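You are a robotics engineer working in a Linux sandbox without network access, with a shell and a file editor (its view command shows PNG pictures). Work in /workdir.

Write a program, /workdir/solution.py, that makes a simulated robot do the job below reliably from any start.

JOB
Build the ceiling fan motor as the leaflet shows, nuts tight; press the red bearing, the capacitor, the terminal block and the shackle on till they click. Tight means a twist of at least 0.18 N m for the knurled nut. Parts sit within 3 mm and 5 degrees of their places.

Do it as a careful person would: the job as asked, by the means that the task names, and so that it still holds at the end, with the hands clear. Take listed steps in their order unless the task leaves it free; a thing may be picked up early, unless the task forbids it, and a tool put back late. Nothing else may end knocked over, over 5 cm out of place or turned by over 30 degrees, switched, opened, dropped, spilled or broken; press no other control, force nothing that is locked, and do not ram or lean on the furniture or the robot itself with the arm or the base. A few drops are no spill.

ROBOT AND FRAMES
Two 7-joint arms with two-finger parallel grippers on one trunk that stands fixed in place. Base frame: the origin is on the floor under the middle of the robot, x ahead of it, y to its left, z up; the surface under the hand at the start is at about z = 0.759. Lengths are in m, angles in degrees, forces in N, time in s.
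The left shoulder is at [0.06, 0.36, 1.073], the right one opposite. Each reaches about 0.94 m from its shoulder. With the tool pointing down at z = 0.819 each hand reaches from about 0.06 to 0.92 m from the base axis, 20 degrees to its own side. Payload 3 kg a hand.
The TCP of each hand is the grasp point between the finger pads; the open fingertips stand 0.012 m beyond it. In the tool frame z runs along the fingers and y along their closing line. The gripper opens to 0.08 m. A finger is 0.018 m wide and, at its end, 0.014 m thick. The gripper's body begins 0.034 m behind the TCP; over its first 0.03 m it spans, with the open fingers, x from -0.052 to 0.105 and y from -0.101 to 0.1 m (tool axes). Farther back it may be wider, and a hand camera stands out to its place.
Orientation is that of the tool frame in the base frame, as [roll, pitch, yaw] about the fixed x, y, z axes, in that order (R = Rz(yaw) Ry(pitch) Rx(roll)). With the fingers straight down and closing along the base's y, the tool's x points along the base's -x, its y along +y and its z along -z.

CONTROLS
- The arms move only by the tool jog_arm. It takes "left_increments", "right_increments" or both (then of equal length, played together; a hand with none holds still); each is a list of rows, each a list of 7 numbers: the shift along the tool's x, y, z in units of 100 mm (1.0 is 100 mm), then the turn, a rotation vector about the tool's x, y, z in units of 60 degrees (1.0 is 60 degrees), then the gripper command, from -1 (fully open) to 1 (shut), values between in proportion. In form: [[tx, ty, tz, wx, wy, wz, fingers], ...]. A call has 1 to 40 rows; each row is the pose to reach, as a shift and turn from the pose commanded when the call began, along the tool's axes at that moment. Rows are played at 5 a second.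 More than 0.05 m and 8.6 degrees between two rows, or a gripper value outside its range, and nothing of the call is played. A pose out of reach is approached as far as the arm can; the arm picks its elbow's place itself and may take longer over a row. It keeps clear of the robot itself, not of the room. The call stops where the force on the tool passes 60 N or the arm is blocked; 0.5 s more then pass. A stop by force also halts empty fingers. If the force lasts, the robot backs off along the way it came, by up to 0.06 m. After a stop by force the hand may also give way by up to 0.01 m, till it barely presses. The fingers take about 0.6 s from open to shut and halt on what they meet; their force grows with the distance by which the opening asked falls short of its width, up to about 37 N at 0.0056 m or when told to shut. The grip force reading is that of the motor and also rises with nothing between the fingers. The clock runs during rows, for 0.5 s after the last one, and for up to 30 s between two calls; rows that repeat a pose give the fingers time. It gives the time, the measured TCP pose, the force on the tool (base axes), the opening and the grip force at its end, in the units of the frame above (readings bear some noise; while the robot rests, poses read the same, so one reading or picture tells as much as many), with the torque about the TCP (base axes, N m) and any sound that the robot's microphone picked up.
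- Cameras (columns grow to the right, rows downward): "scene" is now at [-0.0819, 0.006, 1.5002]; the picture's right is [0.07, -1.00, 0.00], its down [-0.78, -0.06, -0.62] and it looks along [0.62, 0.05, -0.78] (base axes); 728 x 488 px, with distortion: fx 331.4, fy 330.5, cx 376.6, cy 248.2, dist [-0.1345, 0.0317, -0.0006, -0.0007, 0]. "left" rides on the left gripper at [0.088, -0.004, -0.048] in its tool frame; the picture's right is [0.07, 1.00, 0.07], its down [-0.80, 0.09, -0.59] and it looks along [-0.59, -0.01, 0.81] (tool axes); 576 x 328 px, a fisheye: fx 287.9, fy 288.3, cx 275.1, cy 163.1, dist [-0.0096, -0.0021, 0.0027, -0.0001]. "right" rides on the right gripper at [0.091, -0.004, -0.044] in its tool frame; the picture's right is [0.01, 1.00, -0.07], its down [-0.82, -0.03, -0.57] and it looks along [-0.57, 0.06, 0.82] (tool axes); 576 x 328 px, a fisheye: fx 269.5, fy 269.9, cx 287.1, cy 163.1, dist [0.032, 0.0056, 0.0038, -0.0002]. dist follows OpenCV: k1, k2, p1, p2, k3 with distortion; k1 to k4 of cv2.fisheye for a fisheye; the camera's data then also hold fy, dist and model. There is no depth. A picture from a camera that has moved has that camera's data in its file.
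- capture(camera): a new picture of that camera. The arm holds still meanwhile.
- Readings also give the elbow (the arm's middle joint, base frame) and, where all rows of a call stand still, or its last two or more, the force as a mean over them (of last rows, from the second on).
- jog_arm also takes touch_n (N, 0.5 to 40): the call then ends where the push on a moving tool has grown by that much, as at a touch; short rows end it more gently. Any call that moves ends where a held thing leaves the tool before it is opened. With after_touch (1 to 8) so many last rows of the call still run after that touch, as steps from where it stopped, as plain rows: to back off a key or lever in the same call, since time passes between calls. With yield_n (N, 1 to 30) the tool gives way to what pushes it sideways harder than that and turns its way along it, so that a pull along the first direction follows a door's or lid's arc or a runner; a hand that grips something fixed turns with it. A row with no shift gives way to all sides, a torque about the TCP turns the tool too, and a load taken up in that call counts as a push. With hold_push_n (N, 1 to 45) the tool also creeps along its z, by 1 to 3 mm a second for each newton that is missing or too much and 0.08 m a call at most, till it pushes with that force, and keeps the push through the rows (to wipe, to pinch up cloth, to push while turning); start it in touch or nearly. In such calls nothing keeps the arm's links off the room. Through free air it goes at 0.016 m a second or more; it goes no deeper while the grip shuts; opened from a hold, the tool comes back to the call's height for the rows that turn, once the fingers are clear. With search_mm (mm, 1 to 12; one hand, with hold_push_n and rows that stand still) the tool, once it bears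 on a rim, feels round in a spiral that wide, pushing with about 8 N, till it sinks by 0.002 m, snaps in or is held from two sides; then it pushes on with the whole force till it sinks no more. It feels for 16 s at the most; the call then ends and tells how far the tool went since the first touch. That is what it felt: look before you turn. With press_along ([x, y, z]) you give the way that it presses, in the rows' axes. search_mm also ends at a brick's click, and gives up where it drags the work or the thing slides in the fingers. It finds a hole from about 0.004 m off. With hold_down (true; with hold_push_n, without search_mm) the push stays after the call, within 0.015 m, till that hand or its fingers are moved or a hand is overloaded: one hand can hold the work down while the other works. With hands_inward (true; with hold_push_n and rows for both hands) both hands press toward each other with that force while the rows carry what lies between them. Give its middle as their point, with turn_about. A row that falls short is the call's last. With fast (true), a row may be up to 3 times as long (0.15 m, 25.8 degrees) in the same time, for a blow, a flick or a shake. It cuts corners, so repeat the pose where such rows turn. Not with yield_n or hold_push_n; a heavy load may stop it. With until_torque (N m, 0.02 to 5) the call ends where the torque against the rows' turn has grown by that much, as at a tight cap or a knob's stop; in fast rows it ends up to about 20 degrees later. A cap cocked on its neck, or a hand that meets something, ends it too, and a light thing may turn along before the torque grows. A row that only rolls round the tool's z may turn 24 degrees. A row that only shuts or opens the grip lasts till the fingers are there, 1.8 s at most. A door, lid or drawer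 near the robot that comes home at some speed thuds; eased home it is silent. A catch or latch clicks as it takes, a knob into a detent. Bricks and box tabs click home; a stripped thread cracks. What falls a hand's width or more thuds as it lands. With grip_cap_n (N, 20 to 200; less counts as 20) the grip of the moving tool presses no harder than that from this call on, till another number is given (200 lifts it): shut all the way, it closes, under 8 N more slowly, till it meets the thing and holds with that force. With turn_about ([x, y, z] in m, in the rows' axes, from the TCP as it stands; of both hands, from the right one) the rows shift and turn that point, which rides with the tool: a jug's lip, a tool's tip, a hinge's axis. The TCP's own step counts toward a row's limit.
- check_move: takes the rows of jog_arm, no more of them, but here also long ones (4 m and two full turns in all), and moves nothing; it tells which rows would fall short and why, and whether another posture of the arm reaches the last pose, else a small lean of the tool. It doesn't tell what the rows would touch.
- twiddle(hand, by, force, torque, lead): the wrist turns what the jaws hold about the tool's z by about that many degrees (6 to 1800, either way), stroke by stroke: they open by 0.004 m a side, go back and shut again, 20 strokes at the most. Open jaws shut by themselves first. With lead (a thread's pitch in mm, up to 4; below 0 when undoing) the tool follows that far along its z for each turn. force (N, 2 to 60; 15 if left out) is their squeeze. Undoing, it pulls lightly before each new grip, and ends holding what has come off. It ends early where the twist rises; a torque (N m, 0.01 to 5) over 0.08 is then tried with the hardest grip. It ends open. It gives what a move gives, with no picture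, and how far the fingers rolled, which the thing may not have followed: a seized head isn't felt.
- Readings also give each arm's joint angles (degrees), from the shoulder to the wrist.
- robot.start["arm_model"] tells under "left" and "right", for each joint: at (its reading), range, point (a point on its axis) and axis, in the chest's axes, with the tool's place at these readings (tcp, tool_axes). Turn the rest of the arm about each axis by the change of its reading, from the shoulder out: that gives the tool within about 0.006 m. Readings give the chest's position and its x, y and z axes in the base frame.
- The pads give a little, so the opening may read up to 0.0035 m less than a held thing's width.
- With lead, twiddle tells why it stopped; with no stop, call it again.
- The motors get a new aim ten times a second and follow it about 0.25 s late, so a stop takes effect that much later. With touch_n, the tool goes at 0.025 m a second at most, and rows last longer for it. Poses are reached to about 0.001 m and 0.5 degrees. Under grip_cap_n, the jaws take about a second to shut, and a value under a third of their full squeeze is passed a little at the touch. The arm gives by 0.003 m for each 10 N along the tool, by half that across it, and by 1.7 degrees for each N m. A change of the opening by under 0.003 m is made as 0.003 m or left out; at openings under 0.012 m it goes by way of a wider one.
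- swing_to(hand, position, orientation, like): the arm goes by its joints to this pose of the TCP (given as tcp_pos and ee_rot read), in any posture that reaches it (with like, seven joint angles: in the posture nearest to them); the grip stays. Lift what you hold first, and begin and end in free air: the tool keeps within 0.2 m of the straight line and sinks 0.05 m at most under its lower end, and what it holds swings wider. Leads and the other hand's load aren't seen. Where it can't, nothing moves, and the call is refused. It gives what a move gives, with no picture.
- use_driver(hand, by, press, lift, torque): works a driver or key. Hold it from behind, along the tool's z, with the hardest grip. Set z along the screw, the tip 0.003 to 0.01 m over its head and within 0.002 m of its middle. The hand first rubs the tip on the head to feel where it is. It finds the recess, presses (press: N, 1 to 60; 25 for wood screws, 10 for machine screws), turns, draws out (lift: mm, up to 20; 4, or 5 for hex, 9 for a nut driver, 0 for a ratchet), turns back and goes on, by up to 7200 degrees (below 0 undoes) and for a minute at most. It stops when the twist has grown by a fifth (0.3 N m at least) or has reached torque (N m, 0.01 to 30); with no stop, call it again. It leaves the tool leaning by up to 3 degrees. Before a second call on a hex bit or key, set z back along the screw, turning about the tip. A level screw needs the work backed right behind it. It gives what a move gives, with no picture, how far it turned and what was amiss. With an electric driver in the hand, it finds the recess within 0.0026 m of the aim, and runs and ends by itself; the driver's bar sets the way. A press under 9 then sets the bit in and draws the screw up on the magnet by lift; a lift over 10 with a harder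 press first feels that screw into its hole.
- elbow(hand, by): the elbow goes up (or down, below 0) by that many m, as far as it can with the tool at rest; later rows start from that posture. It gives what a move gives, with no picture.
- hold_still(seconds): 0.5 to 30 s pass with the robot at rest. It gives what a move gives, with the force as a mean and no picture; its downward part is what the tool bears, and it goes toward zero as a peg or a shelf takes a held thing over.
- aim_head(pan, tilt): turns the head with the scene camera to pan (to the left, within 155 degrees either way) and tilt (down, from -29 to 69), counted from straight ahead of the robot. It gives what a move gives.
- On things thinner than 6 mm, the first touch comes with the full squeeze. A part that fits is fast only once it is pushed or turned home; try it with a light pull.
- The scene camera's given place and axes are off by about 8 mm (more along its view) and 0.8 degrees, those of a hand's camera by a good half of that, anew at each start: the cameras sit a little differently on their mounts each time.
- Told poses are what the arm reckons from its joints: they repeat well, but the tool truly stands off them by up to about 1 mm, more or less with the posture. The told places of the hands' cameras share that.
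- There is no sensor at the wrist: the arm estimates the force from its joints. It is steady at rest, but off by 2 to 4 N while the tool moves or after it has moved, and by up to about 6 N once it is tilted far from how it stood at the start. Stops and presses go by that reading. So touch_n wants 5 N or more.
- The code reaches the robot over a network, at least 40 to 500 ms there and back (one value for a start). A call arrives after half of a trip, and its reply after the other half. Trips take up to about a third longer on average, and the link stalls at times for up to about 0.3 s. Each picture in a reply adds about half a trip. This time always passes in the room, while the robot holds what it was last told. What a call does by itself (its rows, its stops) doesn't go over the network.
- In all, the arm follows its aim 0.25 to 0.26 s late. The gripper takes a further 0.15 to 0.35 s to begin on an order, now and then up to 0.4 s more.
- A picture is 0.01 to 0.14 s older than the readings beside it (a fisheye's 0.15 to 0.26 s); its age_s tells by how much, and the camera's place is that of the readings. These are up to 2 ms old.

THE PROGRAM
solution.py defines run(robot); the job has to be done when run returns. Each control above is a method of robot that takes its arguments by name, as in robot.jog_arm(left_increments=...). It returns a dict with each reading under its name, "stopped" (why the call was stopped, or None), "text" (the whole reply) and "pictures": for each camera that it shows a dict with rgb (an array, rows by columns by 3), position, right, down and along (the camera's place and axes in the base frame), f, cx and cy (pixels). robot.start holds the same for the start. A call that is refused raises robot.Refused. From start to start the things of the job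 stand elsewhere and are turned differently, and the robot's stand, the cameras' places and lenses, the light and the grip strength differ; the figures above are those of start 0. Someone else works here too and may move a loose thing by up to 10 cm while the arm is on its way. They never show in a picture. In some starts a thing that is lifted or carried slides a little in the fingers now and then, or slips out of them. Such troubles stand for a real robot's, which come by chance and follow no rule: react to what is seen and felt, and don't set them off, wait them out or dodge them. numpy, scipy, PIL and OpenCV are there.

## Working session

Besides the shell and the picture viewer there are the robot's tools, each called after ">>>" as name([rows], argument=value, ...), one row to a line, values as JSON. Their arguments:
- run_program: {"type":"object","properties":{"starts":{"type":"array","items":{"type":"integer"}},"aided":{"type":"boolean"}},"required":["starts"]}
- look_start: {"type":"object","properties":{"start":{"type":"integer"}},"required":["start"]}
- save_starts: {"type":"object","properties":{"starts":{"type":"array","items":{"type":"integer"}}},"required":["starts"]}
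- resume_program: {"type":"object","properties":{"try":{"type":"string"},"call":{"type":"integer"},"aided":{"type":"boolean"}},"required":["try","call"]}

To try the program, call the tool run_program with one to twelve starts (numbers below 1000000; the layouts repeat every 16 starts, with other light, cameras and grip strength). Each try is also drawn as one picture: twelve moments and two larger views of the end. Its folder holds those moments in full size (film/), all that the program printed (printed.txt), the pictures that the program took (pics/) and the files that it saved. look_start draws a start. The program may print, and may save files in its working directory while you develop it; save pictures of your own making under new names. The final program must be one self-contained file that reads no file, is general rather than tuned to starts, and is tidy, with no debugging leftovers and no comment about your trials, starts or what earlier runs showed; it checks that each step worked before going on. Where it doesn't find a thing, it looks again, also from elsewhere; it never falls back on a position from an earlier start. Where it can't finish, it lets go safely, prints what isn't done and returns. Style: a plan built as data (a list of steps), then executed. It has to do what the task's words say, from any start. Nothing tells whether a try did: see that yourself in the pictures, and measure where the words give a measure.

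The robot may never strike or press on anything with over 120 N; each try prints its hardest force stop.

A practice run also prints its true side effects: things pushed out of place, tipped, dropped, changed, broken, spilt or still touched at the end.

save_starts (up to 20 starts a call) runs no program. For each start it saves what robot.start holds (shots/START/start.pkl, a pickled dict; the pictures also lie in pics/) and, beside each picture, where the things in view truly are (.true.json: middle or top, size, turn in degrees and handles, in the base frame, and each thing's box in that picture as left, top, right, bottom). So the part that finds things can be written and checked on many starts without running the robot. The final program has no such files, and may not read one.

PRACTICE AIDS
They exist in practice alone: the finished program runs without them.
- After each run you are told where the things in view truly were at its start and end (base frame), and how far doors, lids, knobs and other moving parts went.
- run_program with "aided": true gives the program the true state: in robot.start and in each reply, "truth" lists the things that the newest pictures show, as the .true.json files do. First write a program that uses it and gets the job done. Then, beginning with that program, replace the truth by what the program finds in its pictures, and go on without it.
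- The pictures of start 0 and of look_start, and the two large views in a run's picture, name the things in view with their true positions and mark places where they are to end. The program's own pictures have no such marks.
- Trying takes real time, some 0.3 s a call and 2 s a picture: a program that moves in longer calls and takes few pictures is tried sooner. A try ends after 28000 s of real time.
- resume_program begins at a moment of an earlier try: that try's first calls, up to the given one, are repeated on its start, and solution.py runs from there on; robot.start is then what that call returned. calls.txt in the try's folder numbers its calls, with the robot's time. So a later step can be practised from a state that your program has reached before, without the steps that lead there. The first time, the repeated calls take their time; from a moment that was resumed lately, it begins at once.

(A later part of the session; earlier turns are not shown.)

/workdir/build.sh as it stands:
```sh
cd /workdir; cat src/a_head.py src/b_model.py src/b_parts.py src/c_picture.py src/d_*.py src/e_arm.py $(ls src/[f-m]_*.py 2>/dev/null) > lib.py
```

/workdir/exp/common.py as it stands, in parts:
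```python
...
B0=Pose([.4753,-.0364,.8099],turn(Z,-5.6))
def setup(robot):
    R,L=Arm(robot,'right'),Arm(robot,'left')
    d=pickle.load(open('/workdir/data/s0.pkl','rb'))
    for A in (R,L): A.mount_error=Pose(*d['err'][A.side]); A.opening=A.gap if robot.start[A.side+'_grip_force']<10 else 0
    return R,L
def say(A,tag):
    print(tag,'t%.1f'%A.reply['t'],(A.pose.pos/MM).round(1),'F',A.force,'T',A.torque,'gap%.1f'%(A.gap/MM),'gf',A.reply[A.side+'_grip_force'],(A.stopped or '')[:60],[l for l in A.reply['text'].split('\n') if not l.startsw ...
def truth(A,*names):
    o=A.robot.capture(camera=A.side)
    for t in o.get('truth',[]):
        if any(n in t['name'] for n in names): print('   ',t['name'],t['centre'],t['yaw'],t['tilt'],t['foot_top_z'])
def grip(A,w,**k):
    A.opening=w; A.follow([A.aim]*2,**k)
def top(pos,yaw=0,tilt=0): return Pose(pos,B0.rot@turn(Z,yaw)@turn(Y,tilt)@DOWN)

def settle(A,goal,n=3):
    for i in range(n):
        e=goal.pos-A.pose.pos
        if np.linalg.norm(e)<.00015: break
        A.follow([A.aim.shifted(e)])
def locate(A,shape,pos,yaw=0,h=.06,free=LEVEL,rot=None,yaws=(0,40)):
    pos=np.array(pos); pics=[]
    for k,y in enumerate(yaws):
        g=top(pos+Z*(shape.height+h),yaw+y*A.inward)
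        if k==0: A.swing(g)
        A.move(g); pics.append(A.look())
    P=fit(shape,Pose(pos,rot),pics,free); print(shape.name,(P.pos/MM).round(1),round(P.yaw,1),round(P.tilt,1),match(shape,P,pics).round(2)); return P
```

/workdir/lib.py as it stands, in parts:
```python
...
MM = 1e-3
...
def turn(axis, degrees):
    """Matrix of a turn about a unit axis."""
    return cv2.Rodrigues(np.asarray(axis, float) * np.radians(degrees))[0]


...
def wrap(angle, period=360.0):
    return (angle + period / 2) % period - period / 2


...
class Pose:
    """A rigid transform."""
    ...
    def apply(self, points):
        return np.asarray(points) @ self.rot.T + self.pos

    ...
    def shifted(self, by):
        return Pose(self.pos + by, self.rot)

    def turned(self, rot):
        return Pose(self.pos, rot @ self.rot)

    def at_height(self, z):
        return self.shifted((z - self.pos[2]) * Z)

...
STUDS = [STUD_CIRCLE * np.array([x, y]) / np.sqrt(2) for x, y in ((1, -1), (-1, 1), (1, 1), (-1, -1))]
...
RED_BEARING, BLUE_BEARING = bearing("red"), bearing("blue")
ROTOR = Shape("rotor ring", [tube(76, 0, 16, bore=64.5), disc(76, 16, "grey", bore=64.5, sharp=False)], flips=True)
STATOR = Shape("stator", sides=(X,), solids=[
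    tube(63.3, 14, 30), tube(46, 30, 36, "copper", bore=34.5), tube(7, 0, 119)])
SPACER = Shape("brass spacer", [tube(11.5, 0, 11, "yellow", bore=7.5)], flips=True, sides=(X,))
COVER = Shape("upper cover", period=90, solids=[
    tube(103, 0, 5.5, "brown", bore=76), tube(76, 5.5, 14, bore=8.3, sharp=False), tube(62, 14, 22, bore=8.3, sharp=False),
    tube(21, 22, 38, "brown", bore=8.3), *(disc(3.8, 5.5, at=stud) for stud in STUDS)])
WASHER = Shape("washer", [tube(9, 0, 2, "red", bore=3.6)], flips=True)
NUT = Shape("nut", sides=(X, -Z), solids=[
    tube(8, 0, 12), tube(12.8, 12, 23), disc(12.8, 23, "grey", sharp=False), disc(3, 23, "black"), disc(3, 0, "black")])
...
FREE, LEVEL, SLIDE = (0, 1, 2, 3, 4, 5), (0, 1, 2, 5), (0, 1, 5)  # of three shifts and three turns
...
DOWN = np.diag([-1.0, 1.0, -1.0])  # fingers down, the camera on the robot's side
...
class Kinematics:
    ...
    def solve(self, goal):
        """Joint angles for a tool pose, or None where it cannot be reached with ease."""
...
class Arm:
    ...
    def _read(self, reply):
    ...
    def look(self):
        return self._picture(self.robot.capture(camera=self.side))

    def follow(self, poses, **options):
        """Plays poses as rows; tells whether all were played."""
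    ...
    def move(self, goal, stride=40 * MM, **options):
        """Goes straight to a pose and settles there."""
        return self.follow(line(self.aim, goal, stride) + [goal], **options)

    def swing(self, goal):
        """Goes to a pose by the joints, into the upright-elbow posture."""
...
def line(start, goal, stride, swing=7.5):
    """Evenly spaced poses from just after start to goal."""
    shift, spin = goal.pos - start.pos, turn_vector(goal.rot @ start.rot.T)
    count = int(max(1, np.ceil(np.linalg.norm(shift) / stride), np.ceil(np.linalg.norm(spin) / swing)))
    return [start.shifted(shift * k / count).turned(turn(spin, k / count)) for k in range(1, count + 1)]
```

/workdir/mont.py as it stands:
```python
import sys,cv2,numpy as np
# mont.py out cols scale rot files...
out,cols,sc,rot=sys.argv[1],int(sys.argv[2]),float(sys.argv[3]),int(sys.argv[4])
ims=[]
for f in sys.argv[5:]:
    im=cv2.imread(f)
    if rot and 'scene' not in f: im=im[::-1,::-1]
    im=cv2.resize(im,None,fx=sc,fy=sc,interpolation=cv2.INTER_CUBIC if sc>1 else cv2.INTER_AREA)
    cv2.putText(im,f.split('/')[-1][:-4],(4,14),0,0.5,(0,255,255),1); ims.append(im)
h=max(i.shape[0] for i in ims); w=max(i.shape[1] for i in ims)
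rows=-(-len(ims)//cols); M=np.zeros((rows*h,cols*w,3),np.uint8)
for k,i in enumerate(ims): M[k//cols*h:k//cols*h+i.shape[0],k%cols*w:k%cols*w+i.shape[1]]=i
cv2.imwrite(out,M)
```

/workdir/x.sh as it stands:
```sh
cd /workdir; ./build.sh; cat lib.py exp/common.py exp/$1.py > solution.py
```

```bash
cd /workdir && cat > exp/e4.py <<'EOF'
def take(A,g,w,nm):
    A.opening=w; A.move(g.shifted(Z*.035)); A.move(g,3*MM,touch_n=8); settle(A,g); grip(A,0); say(A,nm)
def run(robot):
    R,L=setup(robot)
    L.swing(Pose([.47,.36,1.0],DOWN))
    R.swing(top([.455,-.195,.87]))
    take(R,top([.4546,-.1951,.7678+.0165]),.05,'red')
    R.move(R.aim.at_height(.88)); R.move(top(B0.pos).at_height(.88)); R.move(top(B0.pos+Z*(-.0194+.0165+.004)))
    R.move(R.aim.shifted(-Z*.012),1*MM,touch_n=6); grip(R,.045)
    R.move(R.aim.shifted(Z*.015)); grip(R,0); R.move(R.aim.shifted(-Z*.02),1*MM,touch_n=6)
    R.follow([R.aim]*6,hold_push_n=25); say(R,'push')
    R.move(R.aim.at_height(.92)); grip(R,.08)
    P=locate(R,ROTOR,[.569,-.259,.768],h=.11,free=SLIDE)
    off=B0.rot@Y*.07025
    take(R,top(P.pos+off+Z*.0135),.03,'rotor')
    R.move(R.aim.at_height(.88),8*MM); say(R,'up'); truth(R,'rotor')
    g=top(B0.pos+off+Z*(.0135+.008)); R.move(g.at_height(.88),15*MM); R.move(g,10*MM); settle(R,g); say(R,'over'); truth(R,'rotor')
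    R.move(R.aim.shifted(-Z*.016),1*MM,touch_n=8); say(R,'touch'); truth(R,'rotor')
    grip(R,.02); R.move(R.aim.at_height(.95)); truth(R,'rotor'); grip(R,.08)
    P=locate(R,STATOR,[.555,-.429,.768],h=.03)
    take(R,top(P.pos+Z*.105),.04,'stator')
    R.move(R.aim.at_height(.97))
    g=top(B0.pos).at_height(.7965+.105+.003); R.move(g.at_height(.97)); R.move(g); settle(R,g)
    for k in range(6): R.move(R.aim.shifted(-Z*.003),1*MM,touch_n=30); say(R,'touch')
    grip(R,.04); R.move(R.aim.at_height(.95)); truth(R,'stator'); grip(R,.08)
    for shape,pos,nm,yaw,dz in ((SPACER,[.443,-.31,.768],'spacer',90,.045),(BLUE_BEARING,[.449,-.255,.768],'blue',0,.04)):
        R.move(top(pos).at_height(.95)); P=locate(R,shape,pos,h=.05,free=SLIDE)
        take(R,top(P.pos+Z*.0135,yaw),2*shape.radius+.012,nm)
        R.move(R.aim.at_height(.95)); g=top(B0.pos).at_height(.906+.0135+.003); R.move(g.at_height(.95)); R.move(g); settle(R,g)
        R.move(R.aim.shifted(-Z*dz),1.5*MM,touch_n=20); say(R,'touch'); truth(R,nm)
        grip(R,2*shape.radius+.012); say(R,'open'); R.move(R.aim.at_height(.95)); truth(R,nm); grip(R,.08)
    r=top([0,0,0],0,50).rot; print(r@X)
    r=top([0,0,0],0,50 if (r@X)[2]>0 else -50).rot
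    g=Pose(B0.pos-r@[-.009,0,.012],r); R.opening=.018
    print(R.kinematics.solve(g.shifted(Z*.03)))
    r=turn(Z,90)@r; g=Pose(B0.pos-r@[-.009,0,.012],r); print(R.kinematics.solve(g.shifted(Z*.03)))
    r=turn(Z,90)@r; g=Pose(B0.pos-r@[-.009,0,.012],r); print(R.kinematics.solve(g.shifted(Z*.03)))
    r=turn(Z,90)@r; g=Pose(B0.pos-r@[-.009,0,.012],r); print(R.kinematics.solve(g.shifted(Z*.03)))
EOF
./x.sh e4
```

```text
(no output)
```

>>> run_program(starts=[0], aided=true)

```text
start 0: the program ran to its end; ended at 210 s after 121 calls; force stops 0; side effects: none; picture: runs/011_start0/film.png
truly, at the start (base frame, m): rotor ring middle [0.569, -0.259, 0.776], turned -96.0 degrees; rewound stator middle [0.555, -0.429, 0.828], turned -96.0 degrees; brass spacer middle [0.443, -0.31, 0.773], turned -96.0 degrees; blue sealed bearing middle [0.449, -0.255, 0.773], turned -96.0 degrees; upper motor cover middle [0.51, 0.423, 0.787], turned -36.0 degrees; red fibre washer middle [0.567, 0.161, 0.777], turned 171.0 degrees; red fibre washer middle [0.557, 0.118, 0.777], turned -160.0 degrees; red fibre washer middle [0.52, 0.168, 0.777], turned 171.0 degrees; red fibre washer middle [0.51, 0.12, 0.777], turned -15.0 degrees; black nylon collar middle [0.357, -0.503, 0.771], turned -64.0 degrees; capacitor carrier middle [0.377, -0.243, 0.786], turned -96.0 degrees; red sealed bearing middle [0.455, -0.195, 0.773], turned -96.0 degrees; knurled nut middle [0.409, 0.229, 0.779], turned 176.0 degrees; knurled nut middle [0.355, 0.126, 0.779], turned 67.0 degrees; knurled nut middle [0.367, 0.192, 0.779], turned -47.0 degrees; knurled nut middle [0.368, 0.151, 0.779], turned -144.0 degrees
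truly, at the end (base frame, m): rotor ring middle [0.475, -0.036, 0.811], turned -96.0 degrees; rewound stator middle [0.476, -0.036, 0.847], turned -95.0 degrees; brass spacer middle [0.476, -0.036, 0.823], turned 174.0 degrees; blue sealed bearing middle [0.476, -0.036, 0.877], turned -103.0 degrees; upper motor cover middle [0.51, 0.423, 0.787], turned -36.0 degrees; red fibre washer middle [0.567, 0.161, 0.777], turned 171.0 degrees; red fibre washer middle [0.557, 0.118, 0.777], turned -160.0 degrees; red fibre washer middle [0.52, 0.168, 0.777], turned 171.0 degrees; red fibre washer middle [0.51, 0.12, 0.777], turned -15.0 degrees; black nylon collar middle [0.357, -0.503, 0.771], turned -64.0 degrees; capacitor carrier middle [0.376, -0.243, 0.786], turned -96.0 degrees; red sealed bearing middle [0.475, -0.036, 0.791], turned -96.0 degrees; knurled nut middle [0.409, 0.229, 0.779], turned 176.0 degrees; knurled nut middle [0.355, 0.126, 0.779], turned 67.0 degrees; knurled nut middle [0.367, 0.192, 0.779], turned -47.0 degrees; knurled nut middle [0.368, 0.151, 0.779], turned -144.0 degrees
.4 -1.5 -3.3] T [0.53 0.03 0.2 ] gap11.5 gf 36.9  []
    rotor ring [0.475, -0.035, 0.826] -96.0 0 [0.817, 0.835]
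touch t72.7 [482.1  34.4 822.4] F [-0.7  0.9 -0.7] T [ 0.31 -0.02  0.16] gap11.5 gf 36.9 stopped in row 15 (right hand): the force on the tool change []
    rotor ring [0.475, -0.035, 0.816] -96.0 0 [0.808, 0.825]
    rotor ring [0.475, -0.036, 0.811] -96.0 0 [0.803, 0.819]
stator [ 555.  -429.   767.8] -0.1 0.0 [0.41]
stator t97.2 [ 555.3 -429.2  872.9] F [0.  3.2 0.5] T [-0.22  0.13  0.14] gap14.0 gf 36.8  []
touch t109.5 [476.1 -36.2 901.9] F [ -0.8  -0.5 -14.3] T [-0.04 -0.07  0.26] gap14.0 gf 36.9  []
touch t111.4 [475.3 -35.8 899.3] F [ -2.3  -1.1 -13.2] T [ 0.   -0.01  0.34] gap14.0 gf 36.7  []
touch t113.2 [475.1 -36.1 896. ] F [ -3.9  -0.8 -14.5] T [0.1  0.14 0.25] gap14.0 gf 36.1  []
touch t115.0 [474.9 -36.2 893.5] F [ -3.   -1.4 -13.9] T [0.1  0.07 0.2 ] gap14.0 gf 37.5  []
touch t116.8 [475.1 -36.3 891.9] F [-1.9 -1.1 -9.4] T [0.08 0.18 0.19] gap14.0 gf 37.5  []
touch t118.7 [475.  -36.2 891.9] F [-1.1 -1.7  0.6] T [0.03 0.12 0.18] gap14.0 gf 36.7  []
    rewound stator [0.475, -0.036, 0.847] -95.0 0 [0.787, 0.906]
brass spacer [ 442.9 -309.7  768. ] -1.0 0.0 [0.62]
spacer t144.8 [ 443.4 -309.8  780.6] F [ 0.  -0.6 -0.7] T [0.11 0.09 0.21] gap22.0 gf 37.1  []
touch t161.9 [475.5 -36.8 876.8] F [0.6 0.  2.3] T [ 0.11 -0.02  0.34] gap22.0 gf 36.9  []
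    brass spacer [0.475, -0.037, 0.869] 174.0 0 [0.864, 0.875]
open t163.8 [475.6 -36.8 876.8] F [ 0.5 -0.1  2.5] T [ 0.12 -0.02  0.35] gap35.3 gf 0.1  []
    brass spacer [0.476, -0.037, 0.823] 174.0 0 [0.817, 0.828]
blue bearing [ 448.3 -254.9  768. ] 1.9 0.0 [0.74]
blue t187.2 [ 448.4 -255.6  781.4] F [ 1.4 -0.4  1.3] T [0.07 0.06 0.31] gap33.8 gf 36.9  []
touch t202.4 [476.2 -35.4 886.4] F [-2.3 -2.   7.8] T [-0.06 -0.02  0.27] gap33.8 gf 35.8  []
    blue sealed bearing [0.476, -0.035, 0.877] -103.0 0 [0.872, 0.882]
open t205.5 [475.9 -35.9 886.3] F [-0.7  0.1 -0.1] T [-0.02 -0.07  0.3 ] gap46.8 gf 0.1  []
    blue sealed bearing [0.476, -0.036, 0.877] -103.0 0 [0.872, 0.882]
[-0.63971984  0.06272508  0.76604444]
[28.13697669 39.15324614  0.         96.39323055 25.17119125 89.27657319
 22.88751055]
[ 48.21034991  38.37150163   0.          97.89903919 -26.92112255
  87.87977734 -24.11044071]
[  44.00316942   16.59320206    0.          137.32039002 -105.63217938
   37.28786664  -33.57266714]
[ 31.07584718  16.90378449   0.         136.91588359 101.65642568
  38.85265323  34.34808519]
```

```bash
cd /workdir && cat >> exp/common.py <<'EOF'
def take(A,g,w,nm):
    A.opening=w; A.move(g.shifted(Z*.035)); A.move(g,3*MM,touch_n=8); settle(A,g); grip(A,0); say(A,nm)
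EOF
cat > exp/e5.py <<'EOF'
def run(robot):
    R,L=setup(robot); truth(R,'blue','spacer','rotor')
    r=top([0,0,0],0,50).rot
    g=Pose(B0.pos-r@[-.009,0,.012],r); grip(R,.018)
    R.move(g.shifted(Z*.12)); R.move(g.shifted(Z*.076),3*MM,touch_n=8); say(R,'over'); R.look()
    R.move(g.shifted(Z*.015),3*MM,touch_n=25); say(R,'pushed'); truth(R,'blue','stator')
    R.move(g.shifted(Z*.13),10*MM); truth(R,'blue','stator'); grip(R,.08)
    R.swing(Pose([.47,-.3,1.0],DOWN))
    P=locate(L,COVER,[.51,.423,.768],h=.1,rot=turn(Z,-36),free=SLIDE)
    y=wrap(P.yaw-B0.yaw,90)
    take(L,top(P.pos+Z*.0375,y),.06,'cover')
    L.move(L.aim.at_height(.97))
    g=top(B0.pos).at_height(.906+.0375+.003); L.move(g.at_height(.97)); L.move(g); settle(L,g); say(L,'over'); truth(L,'cover')
    L.move(L.aim.shifted(-Z*.08),2*MM,touch_n=8); say(L,'touch'); truth(L,'cover')
    grip(L,.06); say(L,'open'); L.move(L.aim.at_height(.97)); say(L,'up'); truth(L,'cover','stator'); grip(L,.08)
    P=locate(L,WASHER,[.52,.168,.776],h=.04)
    take(L,top(P.pos+Z*.009),.03,'washer'); L.move(L.aim.at_height(.87)); truth(L,'washer')
    S=B0.apply([*STUDS[1]*MM,0])
    g=top(S+Z*(.025+.009+.003),-45); L.move(g.at_height(.87)); L.move(g); settle(L,g); say(L,'over'); truth(L,'washer')
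    for k in range(10):
        L.move(L.aim.shifted(-Z*.003),1*MM,touch_n=6); say(L,'touch')
        if L.stopped: break
    truth(L,'washer'); grip(L,.028); L.move(L.aim.at_height(.87)); truth(L,'washer'); grip(L,.08)
EOF
./x.sh e5
```

```text
(no output)
```

>>> resume_program(try="011_start0", call=121, aided=true)

```text
start 0: the program ran to its end; ended at 320 s after 68 calls; force stops 0; side effects: none; picture: runs/012_start0/film.png
truly, at the start (base frame, m): rotor ring middle [0.569, -0.259, 0.776], turned -96.0 degrees; rewound stator middle [0.555, -0.429, 0.828], turned -96.0 degrees; brass spacer middle [0.443, -0.31, 0.773], turned -96.0 degrees; blue sealed bearing middle [0.449, -0.255, 0.773], turned -96.0 degrees; upper motor cover middle [0.51, 0.423, 0.787], turned -36.0 degrees; red fibre washer middle [0.567, 0.161, 0.777], turned 171.0 degrees; red fibre washer middle [0.557, 0.118, 0.777], turned -160.0 degrees; red fibre washer middle [0.52, 0.168, 0.777], turned 171.0 degrees; red fibre washer middle [0.51, 0.12, 0.777], turned -15.0 degrees; black nylon collar middle [0.357, -0.503, 0.771], turned -64.0 degrees; capacitor carrier middle [0.377, -0.243, 0.786], turned -96.0 degrees; red sealed bearing middle [0.455, -0.195, 0.773], turned -96.0 degrees; knurled nut middle [0.409, 0.229, 0.779], turned 176.0 degrees; knurled nut middle [0.355, 0.126, 0.779], turned 67.0 degrees; knurled nut middle [0.367, 0.192, 0.779], turned -47.0 degrees; knurled nut middle [0.368, 0.151, 0.779], turned -144.0 degrees
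truly, at the end (base frame, m): rewound stator middle [0.476, -0.036, 0.847], turned -95.0 degrees; upper motor cover middle [0.475, -0.036, 0.831], turned -5.0 degrees; red fibre washer middle [0.568, 0.161, 0.777], turned 171.0 degrees; red fibre washer middle [0.557, 0.119, 0.777], turned -160.0 degrees; red fibre washer middle [0.417, 0.034, 0.819], turned 126.0 degrees; red fibre washer middle [0.51, 0.121, 0.777], turned -15.0 degrees; black nylon collar middle [0.357, -0.503, 0.771], turned -64.0 degrees; capacitor carrier middle [0.376, -0.243, 0.786], turned -96.0 degrees; knurled nut middle [0.409, 0.23, 0.779], turned 176.0 degrees; knurled nut middle [0.355, 0.126, 0.779], turned 67.0 degrees; knurled nut middle [0.367, 0.192, 0.779], turned -47.0 degrees; knurled nut middle [0.368, 0.151, 0.779], turned -144.0 degrees; can capacitor middle [0.422, -0.363, 0.782], turned -41.0 degrees; terminal block middle [0.459, -0.405, 0.777], turned -152.0 degrees; hanging shackle middle [0.446, -0.47, 0.78], turned -156.0 degrees; lower motor cover middle [0.475, -0.036, 0.806], turned -96.0 degrees
]
touch t269.3 [475.3 -36.2 871.9] F [ 0.8  0.9 -2.8] T [-0.05  0.12  0.15] gap45.7 gf 36.9 stopped in row 40 (left hand): the force on the tool changed []
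    upper motor cover [0.475, -0.036, 0.849] -5.0 0 [0.829, 0.868]
open t271.3 [475.5 -36.2 872. ] F [1.  0.5 0.3] T [-0.06  0.11  0.17] gap59.8 gf 0.2  []
up t272.9 [475.9 -36.3 970.4] F [ 0.2 -0.1 -0.2] T [ 0.1   0.02 -0.06] gap59.8 gf 0.0  []
    rewound stator [0.476, -0.036, 0.847] -95.0 0 [0.787, 0.906]
    upper motor cover [0.475, -0.036, 0.831] -6.0 0 [0.812, 0.85]
washer [520.8 168.5 775.8] -0.6 0.0 [0.67]
washer t292.2 [520.  168.1 785.1] F [0.1 0.1 0.1] T [ 0.12  0.06 -0.06] gap16.6 gf 37.2  []
    red fibre washer [0.568, 0.161, 0.777] 171.0 0 [0.776, 0.778]
    red fibre washer [0.557, 0.119, 0.777] -160.0 0 [0.776, 0.778]
    red fibre washer [0.521, 0.168, 0.862] 171.0 1 [0.861, 0.864]
    red fibre washer [0.51, 0.121, 0.777] -15.0 0 [0.776, 0.778]
over t301.2 [417.2  34.9 846.9] F [0.7 0.9 0.7] T [-0.06  0.09 -0.03] gap16.6 gf 37.2  []
    red fibre washer [0.568, 0.161, 0.777] 171.0 0 [0.776, 0.778]
    red fibre washer [0.557, 0.119, 0.777] -160.0 0 [0.776, 0.778]
    red fibre washer [0.418, 0.035, 0.839] 126.0 1 [0.838, 0.84]
    red fibre washer [0.51, 0.121, 0.777] -15.0 0 [0.776, 0.778]
touch t303.5 [416.8  34.9 843.5] F [0.5 1.  0.8] T [-0.06  0.07 -0.04] gap16.6 gf 37.1  []
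touch t305.3 [416.8  34.8 841. ] F [0.4 0.5 0.6] T [ 0.01 -0.01  0.04] gap16.6 gf 37.1  []
touch t307.1 [416.6  34.7 837.7] F [ 0.6 -0.4  1. ] T [0.08 0.   0.05] gap16.6 gf 36.8  []
touch t309.0 [416.8  34.1 834.6] F [0.7 0.6 1.4] T [-0.03  0.11  0.02] gap16.6 gf 36.7  []
touch t310.8 [416.6  34.3 831.7] F [0.8 0.5 1.3] T [0.02 0.1  0.12] gap16.6 gf 36.8  []
touch t312.7 [416.7  34.  830. ] F [0.1 0.5 4.1] T [0.02 0.08 0.14] gap16.6 gf 37.2  []
touch t314.3 [416.6  34.1 830.1] F [0.6 0.2 1.9] T [0.04 0.1  0.12] gap16.6 gf 37.0 stopped in row 3 (left hand): the force on the tool changed  []
    red fibre washer [0.568, 0.161, 0.777] 171.0 0 [0.776, 0.778]
    red fibre washer [0.557, 0.119, 0.777] -160.0 0 [0.776, 0.778]
    red fibre washer [0.417, 0.034, 0.822] 126.0 1 [0.821, 0.823]
    red fibre washer [0.51, 0.121, 0.777] -15.0 0 [0.776, 0.778]
    red fibre washer [0.568, 0.161, 0.777] 171.0 0 [0.776, 0.778]
    red fibre washer [0.557, 0.119, 0.777] -160.0 0 [0.776, 0.778]
    red fibre washer [0.417, 0.034, 0.819] 126.0 0 [0.818, 0.82]
    red fibre washer [0.51, 0.121, 0.777] -15.0 0 [0.776, 0.778]
```

```bash
cd /workdir && cut -c1-170 runs/012_start0/printed.txt | head -16; cd runs/012_start0/pics; python /workdir/mont.py /workdir/v/a.png 3 1 1 $(ls *.png | tail -15)
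```

```text
    rotor ring [0.475, -0.036, 0.811] -96.0 0 [0.803, 0.819]
    brass spacer [0.476, -0.036, 0.823] 174.0 0 [0.817, 0.828]
    blue sealed bearing [0.476, -0.036, 0.877] -103.0 0 [0.872, 0.882]
over t219.4 [478.7 -36.2 900.6] F [0.5 0.  2. ] T [-0.02 -0.26  0.27] gap18.4 gf 0.0  []
pushed t225.0 [480.9 -35.3 852.8] F [ 0.1 -0.2  4.1] T [ 0.05 -0.28  0.15] gap18.4 gf 0.1 stopped in row 22 (right hand): the force on the tool change []
    rewound stator [0.476, -0.036, 0.847] -95.0 0 [0.787, 0.906]
    blue sealed bearing [0.476, -0.036, 0.833] -102.0 0 [0.828, 0.838]
    rewound stator [0.476, -0.036, 0.847] -95.0 0 [0.787, 0.906]
    blue sealed bearing [0.476, -0.036, 0.833] -102.0 0 [0.828, 0.838]
upper cover [511.  422.7 768. ] -36.0 0.0 [0.73]
cover t249.8 [511.1 422.9 806.3] F [-2.4 -1.   0.1] T [-0.02  0.03 -0.07] gap45.7 gf 37.1  []
over t259.8 [475.8 -36.6 946.2] F [ 1.8  0.4 -5.1] T [-0.01  0.29 -0.05] gap45.7 gf 37.2  []
    upper motor cover [0.475, -0.036, 0.923] -5.0 0 [0.903, 0.943]
touch t269.3 [475.3 -36.2 871.9] F [ 0.8  0.9 -2.8] T [-0.05  0.12  0.15] gap45.7 gf 36.9 stopped in row 40 (left hand): the force on the tool changed []
    upper motor cover [0.475, -0.036, 0.849] -5.0 0 [0.829, 0.868]
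open t271.3 [475.5 -36.2 872. ] F [1.  0.5 0.3] T [-0.06  0.11  0.17] gap59.8 gf 0.2  []
```

View /workdir/v/a.png

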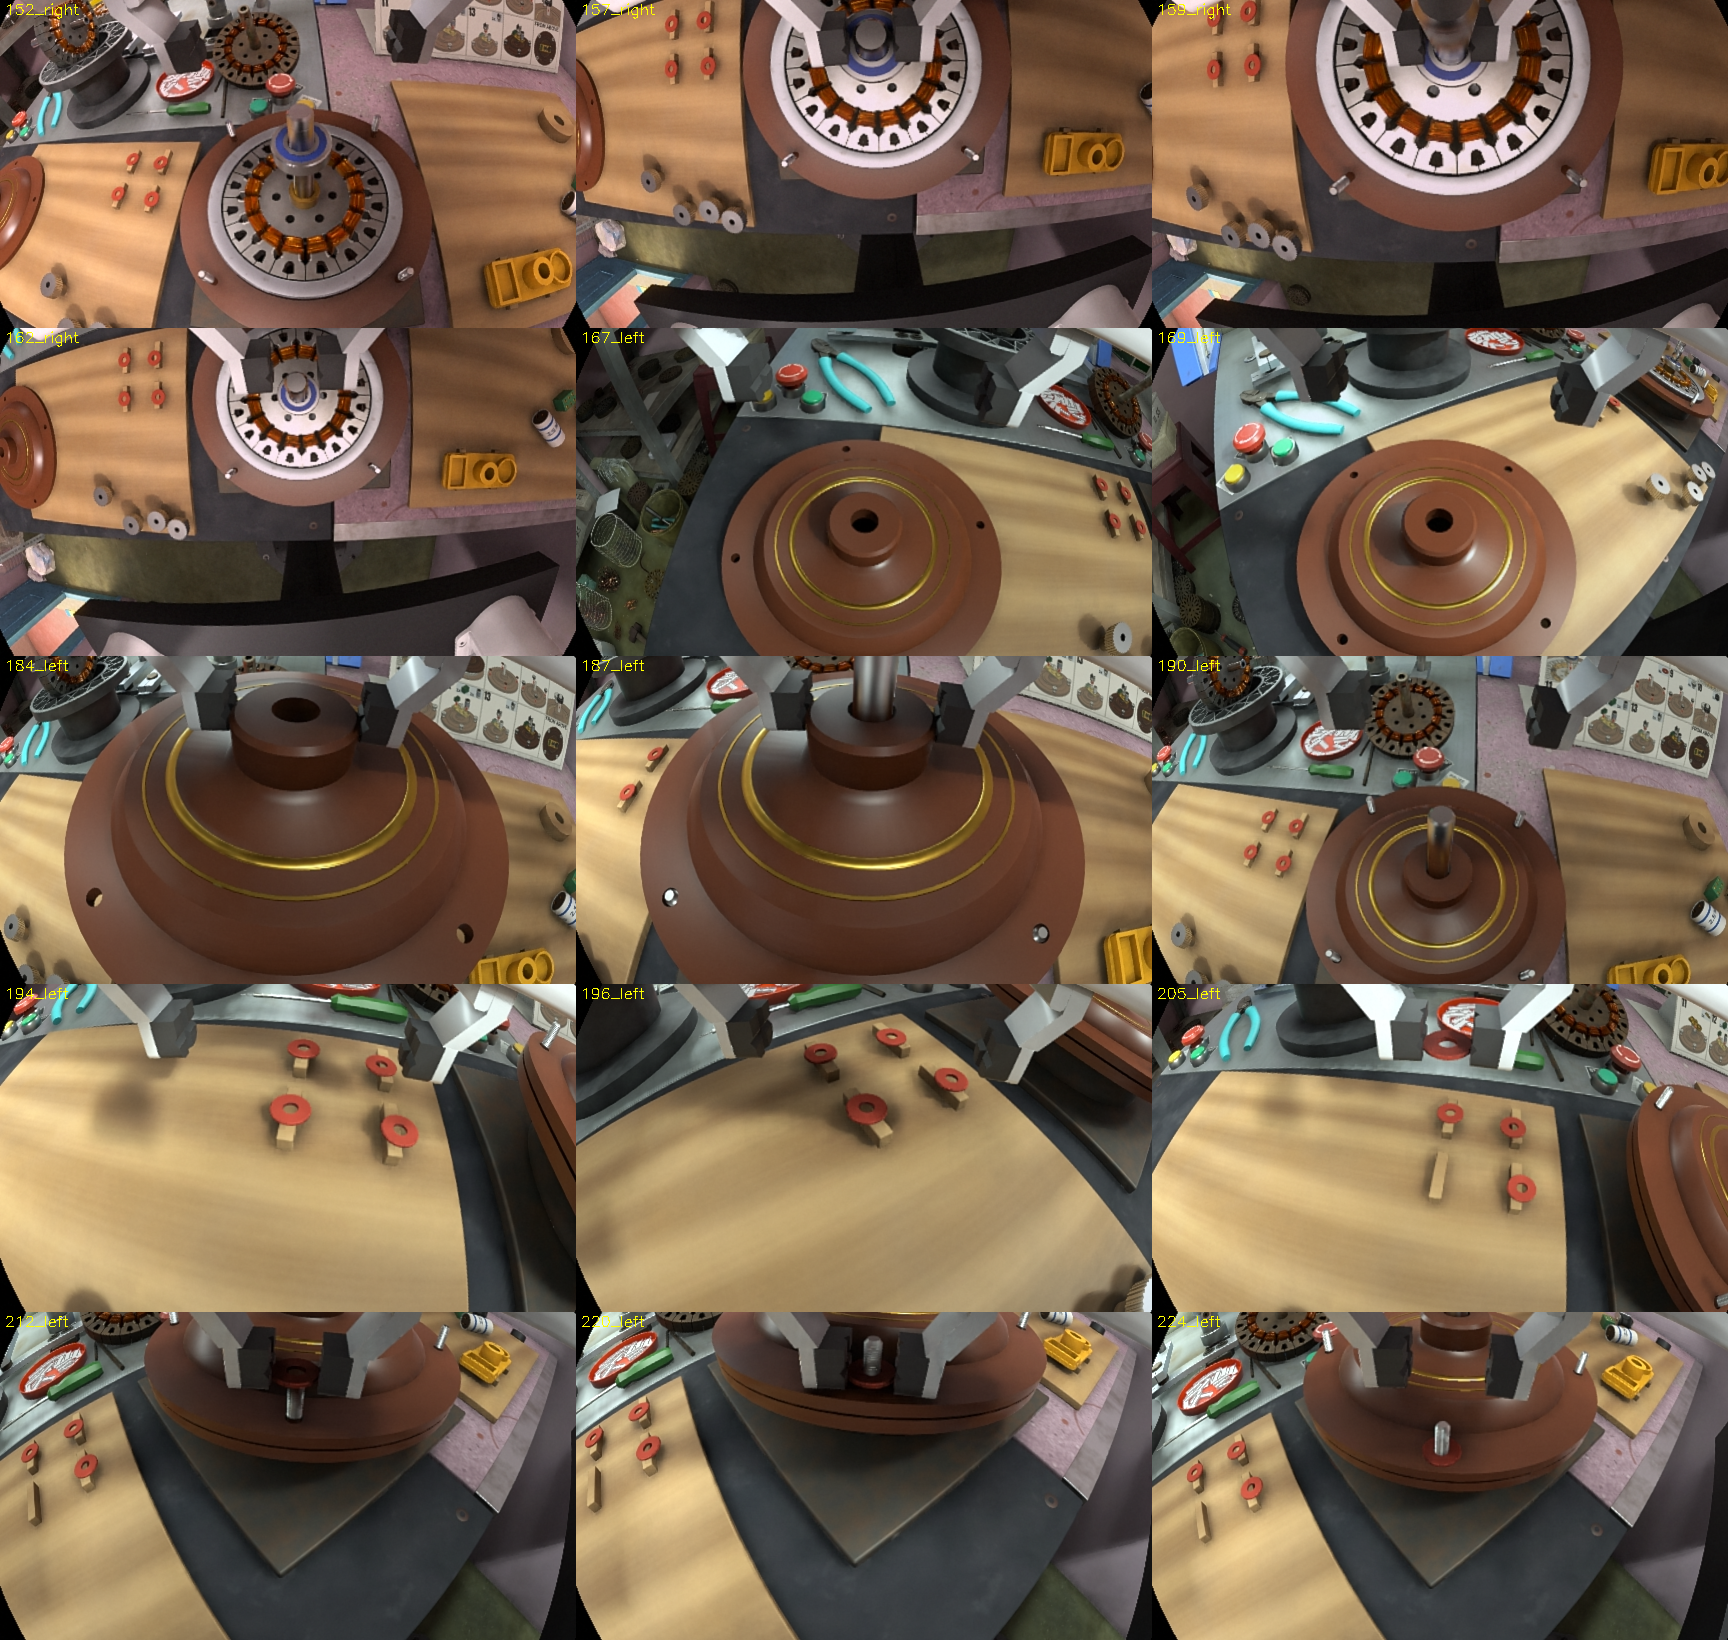

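```bash
cd /workdir && tail -1 runs/012_start0/calls.txt; cat > exp/e6.py <<'EOF'
def run(robot):
    R,L=setup(robot)
    r=top([0,0,0],0,50).rot
    g=Pose(B0.pos-r@[-.009,0,.012],r); L.move(L.aim.at_height(.95)); grip(L,.018)
    L.move(g.shifted(Z*.12)); L.move(g.shifted(Z*.03),2*MM,touch_n=8); say(L,'touch');truth(L,'upper')
    for k in range(3):
        L.move(L.aim.shifted(-Z*.003),1*MM,touch_n=30); say(L,'push')
    L.move(g.shifted(Z*.13),10*MM); truth(L,'upper','stator'); grip(L,.08)
    P=locate(L,NUT,[.409,.229,.768],h=.04,free=SLIDE)
    take(L,top(P.pos+Z*.0225),.04,'nut'); L.move(L.aim.at_height(.89))
    S=B0.apply([*STUDS[1]*MM,0])
    g=top(S+Z*(.025+.0225+.003),-45); L.move(g.at_height(.89)); L.move(g); settle(L,g); say(L,'over'); near(L)
    L.move(L.aim.shifted(-Z*.03),1*MM,touch_n=6); say(L,'touch'); near(L)
    for k in range(2):
        L._read(robot.twiddle(hand='left',by=60,lead=1,torque=.25)); say(L,'tw'); print(L.pose.yaw,L.reply['stopped']); near(L)
def near(A):
    o=A.robot.capture(camera=A.side)
    for t in o.get('truth',[]):
        if 'nut' in t['name'] and t['centre'][2]>.8: print('   ',t['name'],t['centre'],t['yaw'],t['tilt'],t['foot_top_z'])
EOF
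./x.sh e6
```

```text
189 319.9 s jog_arm
```

>>> resume_program(try="012_start0", call=189, aided=true)

```text
start 0: the program ran to its end; ended at 391 s after 38 calls; force stops 1, the hardest at 81 N; side effects: cf nut0 on the floor; the hand isn't clear of cf stator; picture: runs/013_start0/film.png
truly, at the start (base frame, m): rotor ring middle [0.569, -0.259, 0.776], turned -96.0 degrees; rewound stator middle [0.555, -0.429, 0.828], turned -96.0 degrees; brass spacer middle [0.443, -0.31, 0.773], turned -96.0 degrees; blue sealed bearing middle [0.449, -0.255, 0.773], turned -96.0 degrees; upper motor cover middle [0.51, 0.423, 0.787], turned -36.0 degrees; red fibre washer middle [0.567, 0.161, 0.777], turned 171.0 degrees; red fibre washer middle [0.557, 0.118, 0.777], turned -160.0 degrees; red fibre washer middle [0.52, 0.168, 0.777], turned 171.0 degrees; red fibre washer middle [0.51, 0.12, 0.777], turned -15.0 degrees; black nylon collar middle [0.357, -0.503, 0.771], turned -64.0 degrees; capacitor carrier middle [0.377, -0.243, 0.786], turned -96.0 degrees; red sealed bearing middle [0.455, -0.195, 0.773], turned -96.0 degrees; knurled nut middle [0.409, 0.229, 0.779], turned 176.0 degrees; knurled nut middle [0.355, 0.126, 0.779], turned 67.0 degrees; knurled nut middle [0.367, 0.192, 0.779], turned -47.0 degrees; knurled nut middle [0.368, 0.151, 0.779], turned -144.0 degrees
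truly, at the end (base frame, m): rewound stator middle [0.475, -0.031, 0.847], turned -95.0 degrees; upper motor cover middle [0.475, -0.031, 0.831], turned -5.0 degrees; red fibre washer middle [0.568, 0.161, 0.777], turned 171.0 degrees; red fibre washer middle [0.557, 0.119, 0.777], turned -160.0 degrees; red fibre washer middle [0.416, 0.039, 0.819], turned 128.0 degrees; red fibre washer middle [0.51, 0.121, 0.777], turned -15.0 degrees; black nylon collar middle [0.357, -0.503, 0.771], turned -64.0 degrees; capacitor carrier middle [0.376, -0.243, 0.786], turned -96.0 degrees; knurled nut middle [0.355, 0.126, 0.779], turned 67.0 degrees; knurled nut middle [0.367, 0.192, 0.779], turned -47.0 degrees; knurled nut middle [0.368, 0.151, 0.779], turned -144.0 degrees; can capacitor middle [0.422, -0.363, 0.782], turned -41.0 degrees; terminal block middle [0.459, -0.405, 0.777], turned -152.0 degrees; hanging shackle middle [0.446, -0.47, 0.78], turned -156.0 degrees; lower motor cover middle [0.475, -0.032, 0.806], turned -95.0 degrees; ring stand middle [0.475, -0.034, 0.777], turned -95.0 degrees
touch t338.1 [479.9 -37.1 864.6] F [4.2 0.2 0.8] T [-0.02  0.14  0.01] gap17.6 gf 0.2 stopped in row 3 (left hand): the force on the tool changed  []
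    upper motor cover [0.475, -0.036, 0.831] -6.0 0 [0.812, 0.85]
push t340.5 [480.1 -37.4 864.6] F [4.5 0.2 7.9] T [0.01 0.15 0.04] gap17.6 gf 0.0  []
push t342.3 [480.1 -38.4 864.6] F [ 4.4  0.  14.8] T [ 0.04  0.15 -0.01] gap17.6 gf 0.1  []
push t344.2 [480.9 -38.8 864.3] F [ 4.1 -0.1 21.8] T [ 0.14  0.17 -0.08] gap17.6 gf 0.1  []
    rewound stator [0.475, -0.036, 0.847] -95.0 0 [0.787, 0.906]
    upper motor cover [0.475, -0.036, 0.831] -6.0 0 [0.812, 0.85]
nut [409.8 229.4 768. ] 3.1 0.0 [0.57]
nut t368.1 [409.3 229.4 790.8] F [0.2 1.1 0. ] T [-0.03 -0.02  0.12] gap25.2 gf 36.9  []
over t376.6 [417.6  34.3 861.3] F [ 0.2  0.7 -0.3] T [-0.08  0.   -0.04] gap25.2 gf 37.0  []
    knurled nut [0.418, 0.035, 0.85] 131.0 0 [0.838, 0.861]
touch t379.1 [417.9  34.2 858.7] F [0.4 1.  0.9] T [-0.05  0.04  0.05] gap25.2 gf 37.0 stopped in row 5 (left hand): the force on the tool changed  []
    knurled nut [0.418, 0.035, 0.847] 131.0 0 [0.836, 0.859]
tw t385.9 [417.1  35.2 858.8] F [ 0.8  0.5 -0.1] T [0.03 0.08 0.02] gap39.6 gf 0.1  ['heard: thud, thud', 'fingers rolled: 60.0', 'strokes: 1']
69.49999999999999 None
tw t390.3 [417.1  35.2 858.8] F [ 0.7  0.6 -0.2] T [ 0.03  0.08 -0.02] gap0.0 gf 28.3 the jaws are shut, and hold nothing ['fingers rolled: 0.0', 'strokes: 0', 'stopped: the jaws are shut, and hold nothing']
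69.49999999999999 the jaws are shut, and hold nothing
```

```bash
cd /workdir && tail -40 runs/013_start0/calls.txt | tr '\n' ';'; ls runs/013_start0; cd runs/013_start0/pics; python /workdir/mont.py /workdir/v/a.png 3 1 1 $(ls *.png | tail -9)
```

```text
188 318.2 s capture;189 320.4 s jog_arm;190 320.7 s capture;191 321.3 s capture;192 322.9 s jog_arm;193 324.9 s jog_arm;194 327.8 s jog_arm;195 336.6 s jog_arm;196 338.1 s jog_arm;197 338.5 s capture;198 340.5 s jog_arm;199 342.3 s jog_arm;200 344.2 s jog_arm;201 347.2 s jog_arm;202 347.6 s capture;203 349.9 s jog_arm;204 351.9 s swing_to;205 354.2 s jog_arm;206 354.6 s capture;207 357.0 s jog_arm;208 357.3 s capture;209 359.8 s jog_arm;210 363.3 s jog_arm;211 364.4 s jog_arm;212 365.4 s jog_arm;213 366.4 s jog_arm;214 368.1 s jog_arm;215 369.8 s jog_arm;216 372.1 s jog_arm;217 373.4 s jog_arm;218 374.5 s jog_arm;219 375.6 s jog_arm;220 376.6 s jog_arm;221 376.9 s capture;222 379.1 s jog_arm;223 379.4 s capture;224 385.9 s twiddle;225 386.3 s capture;226 390.3 s twiddle;227 390.6 s capture;calls.txt
film
film.png
pics
printed.txt
solution.py
```

View /workdir/v/a.png

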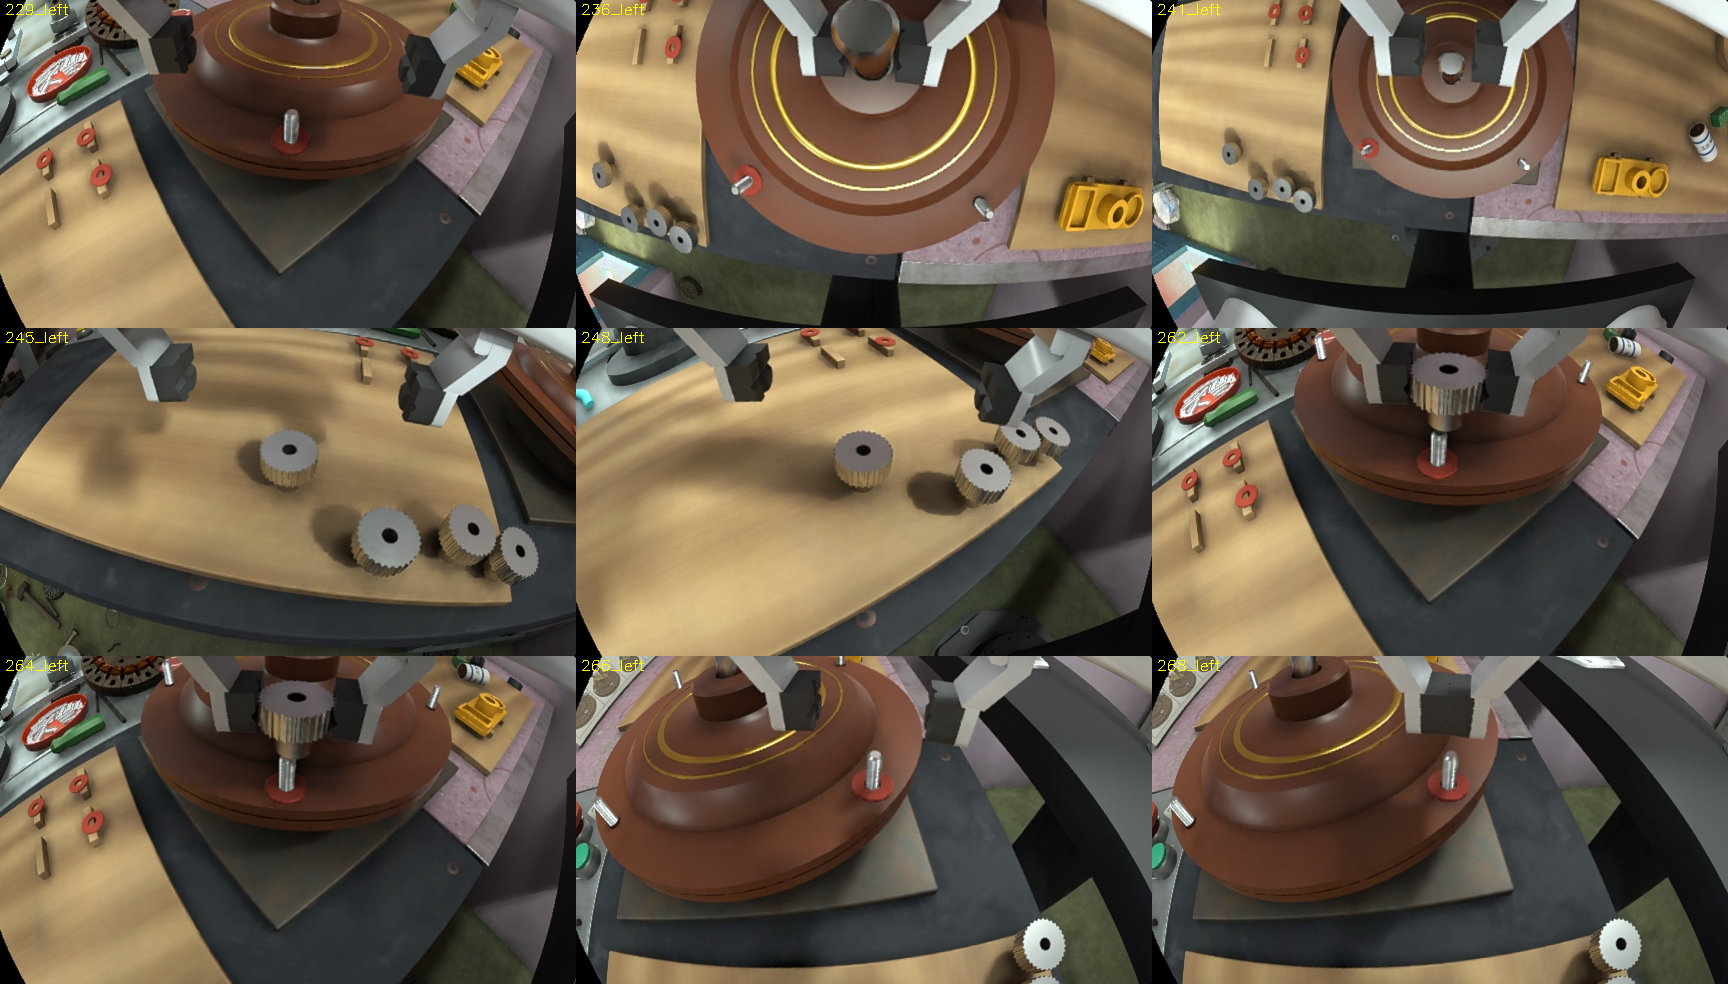

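```bash
cd /workdir && cat >> exp/common.py <<'EOF'
def near(A):
    o=A.robot.capture(camera=A.side)
    for t in o.get('truth',[]):
        if 'nut' in t['name'] and t['centre'][2]>.8: print('   ',t['name'],t['centre'],t['yaw'],t['tilt'],t['foot_top_z'])
EOF
cat > exp/e6.py <<'EOF'
def run(robot):
    R,L=setup(robot)
    L.swing(top([.409,.229,.96]))
    P=locate(L,NUT,[.409,.229,.768],h=.04,free=SLIDE)
    take(L,top(P.pos+Z*.0225),.04,'nut'); L.move(L.aim.at_height(.91))
    S=B0.apply([*STUDS[1]*MM,0])
    g=top(S+Z*(.025+.0225+.003),-45+50); L.move(g.at_height(.91)); L.move(g); settle(L,g); say(L,'over'); near(L)
    L.move(L.aim.shifted(-Z*.03),1*MM,touch_n=6); say(L,'touch'); near(L)
    for k in range(6):
        L.follow(line(L.aim,L.aim.turned(turn(Z,-100)),1,20),hold_push_n=5); say(L,'turn'); near(L)
        grip(L,.034); L.follow(line(L.aim,L.aim.turned(turn(Z,100)),1,20)); grip(L,0);  say(L,'back')
    truth(L,'upper')
EOF
./x.sh e6
```

```text
(no output)
```

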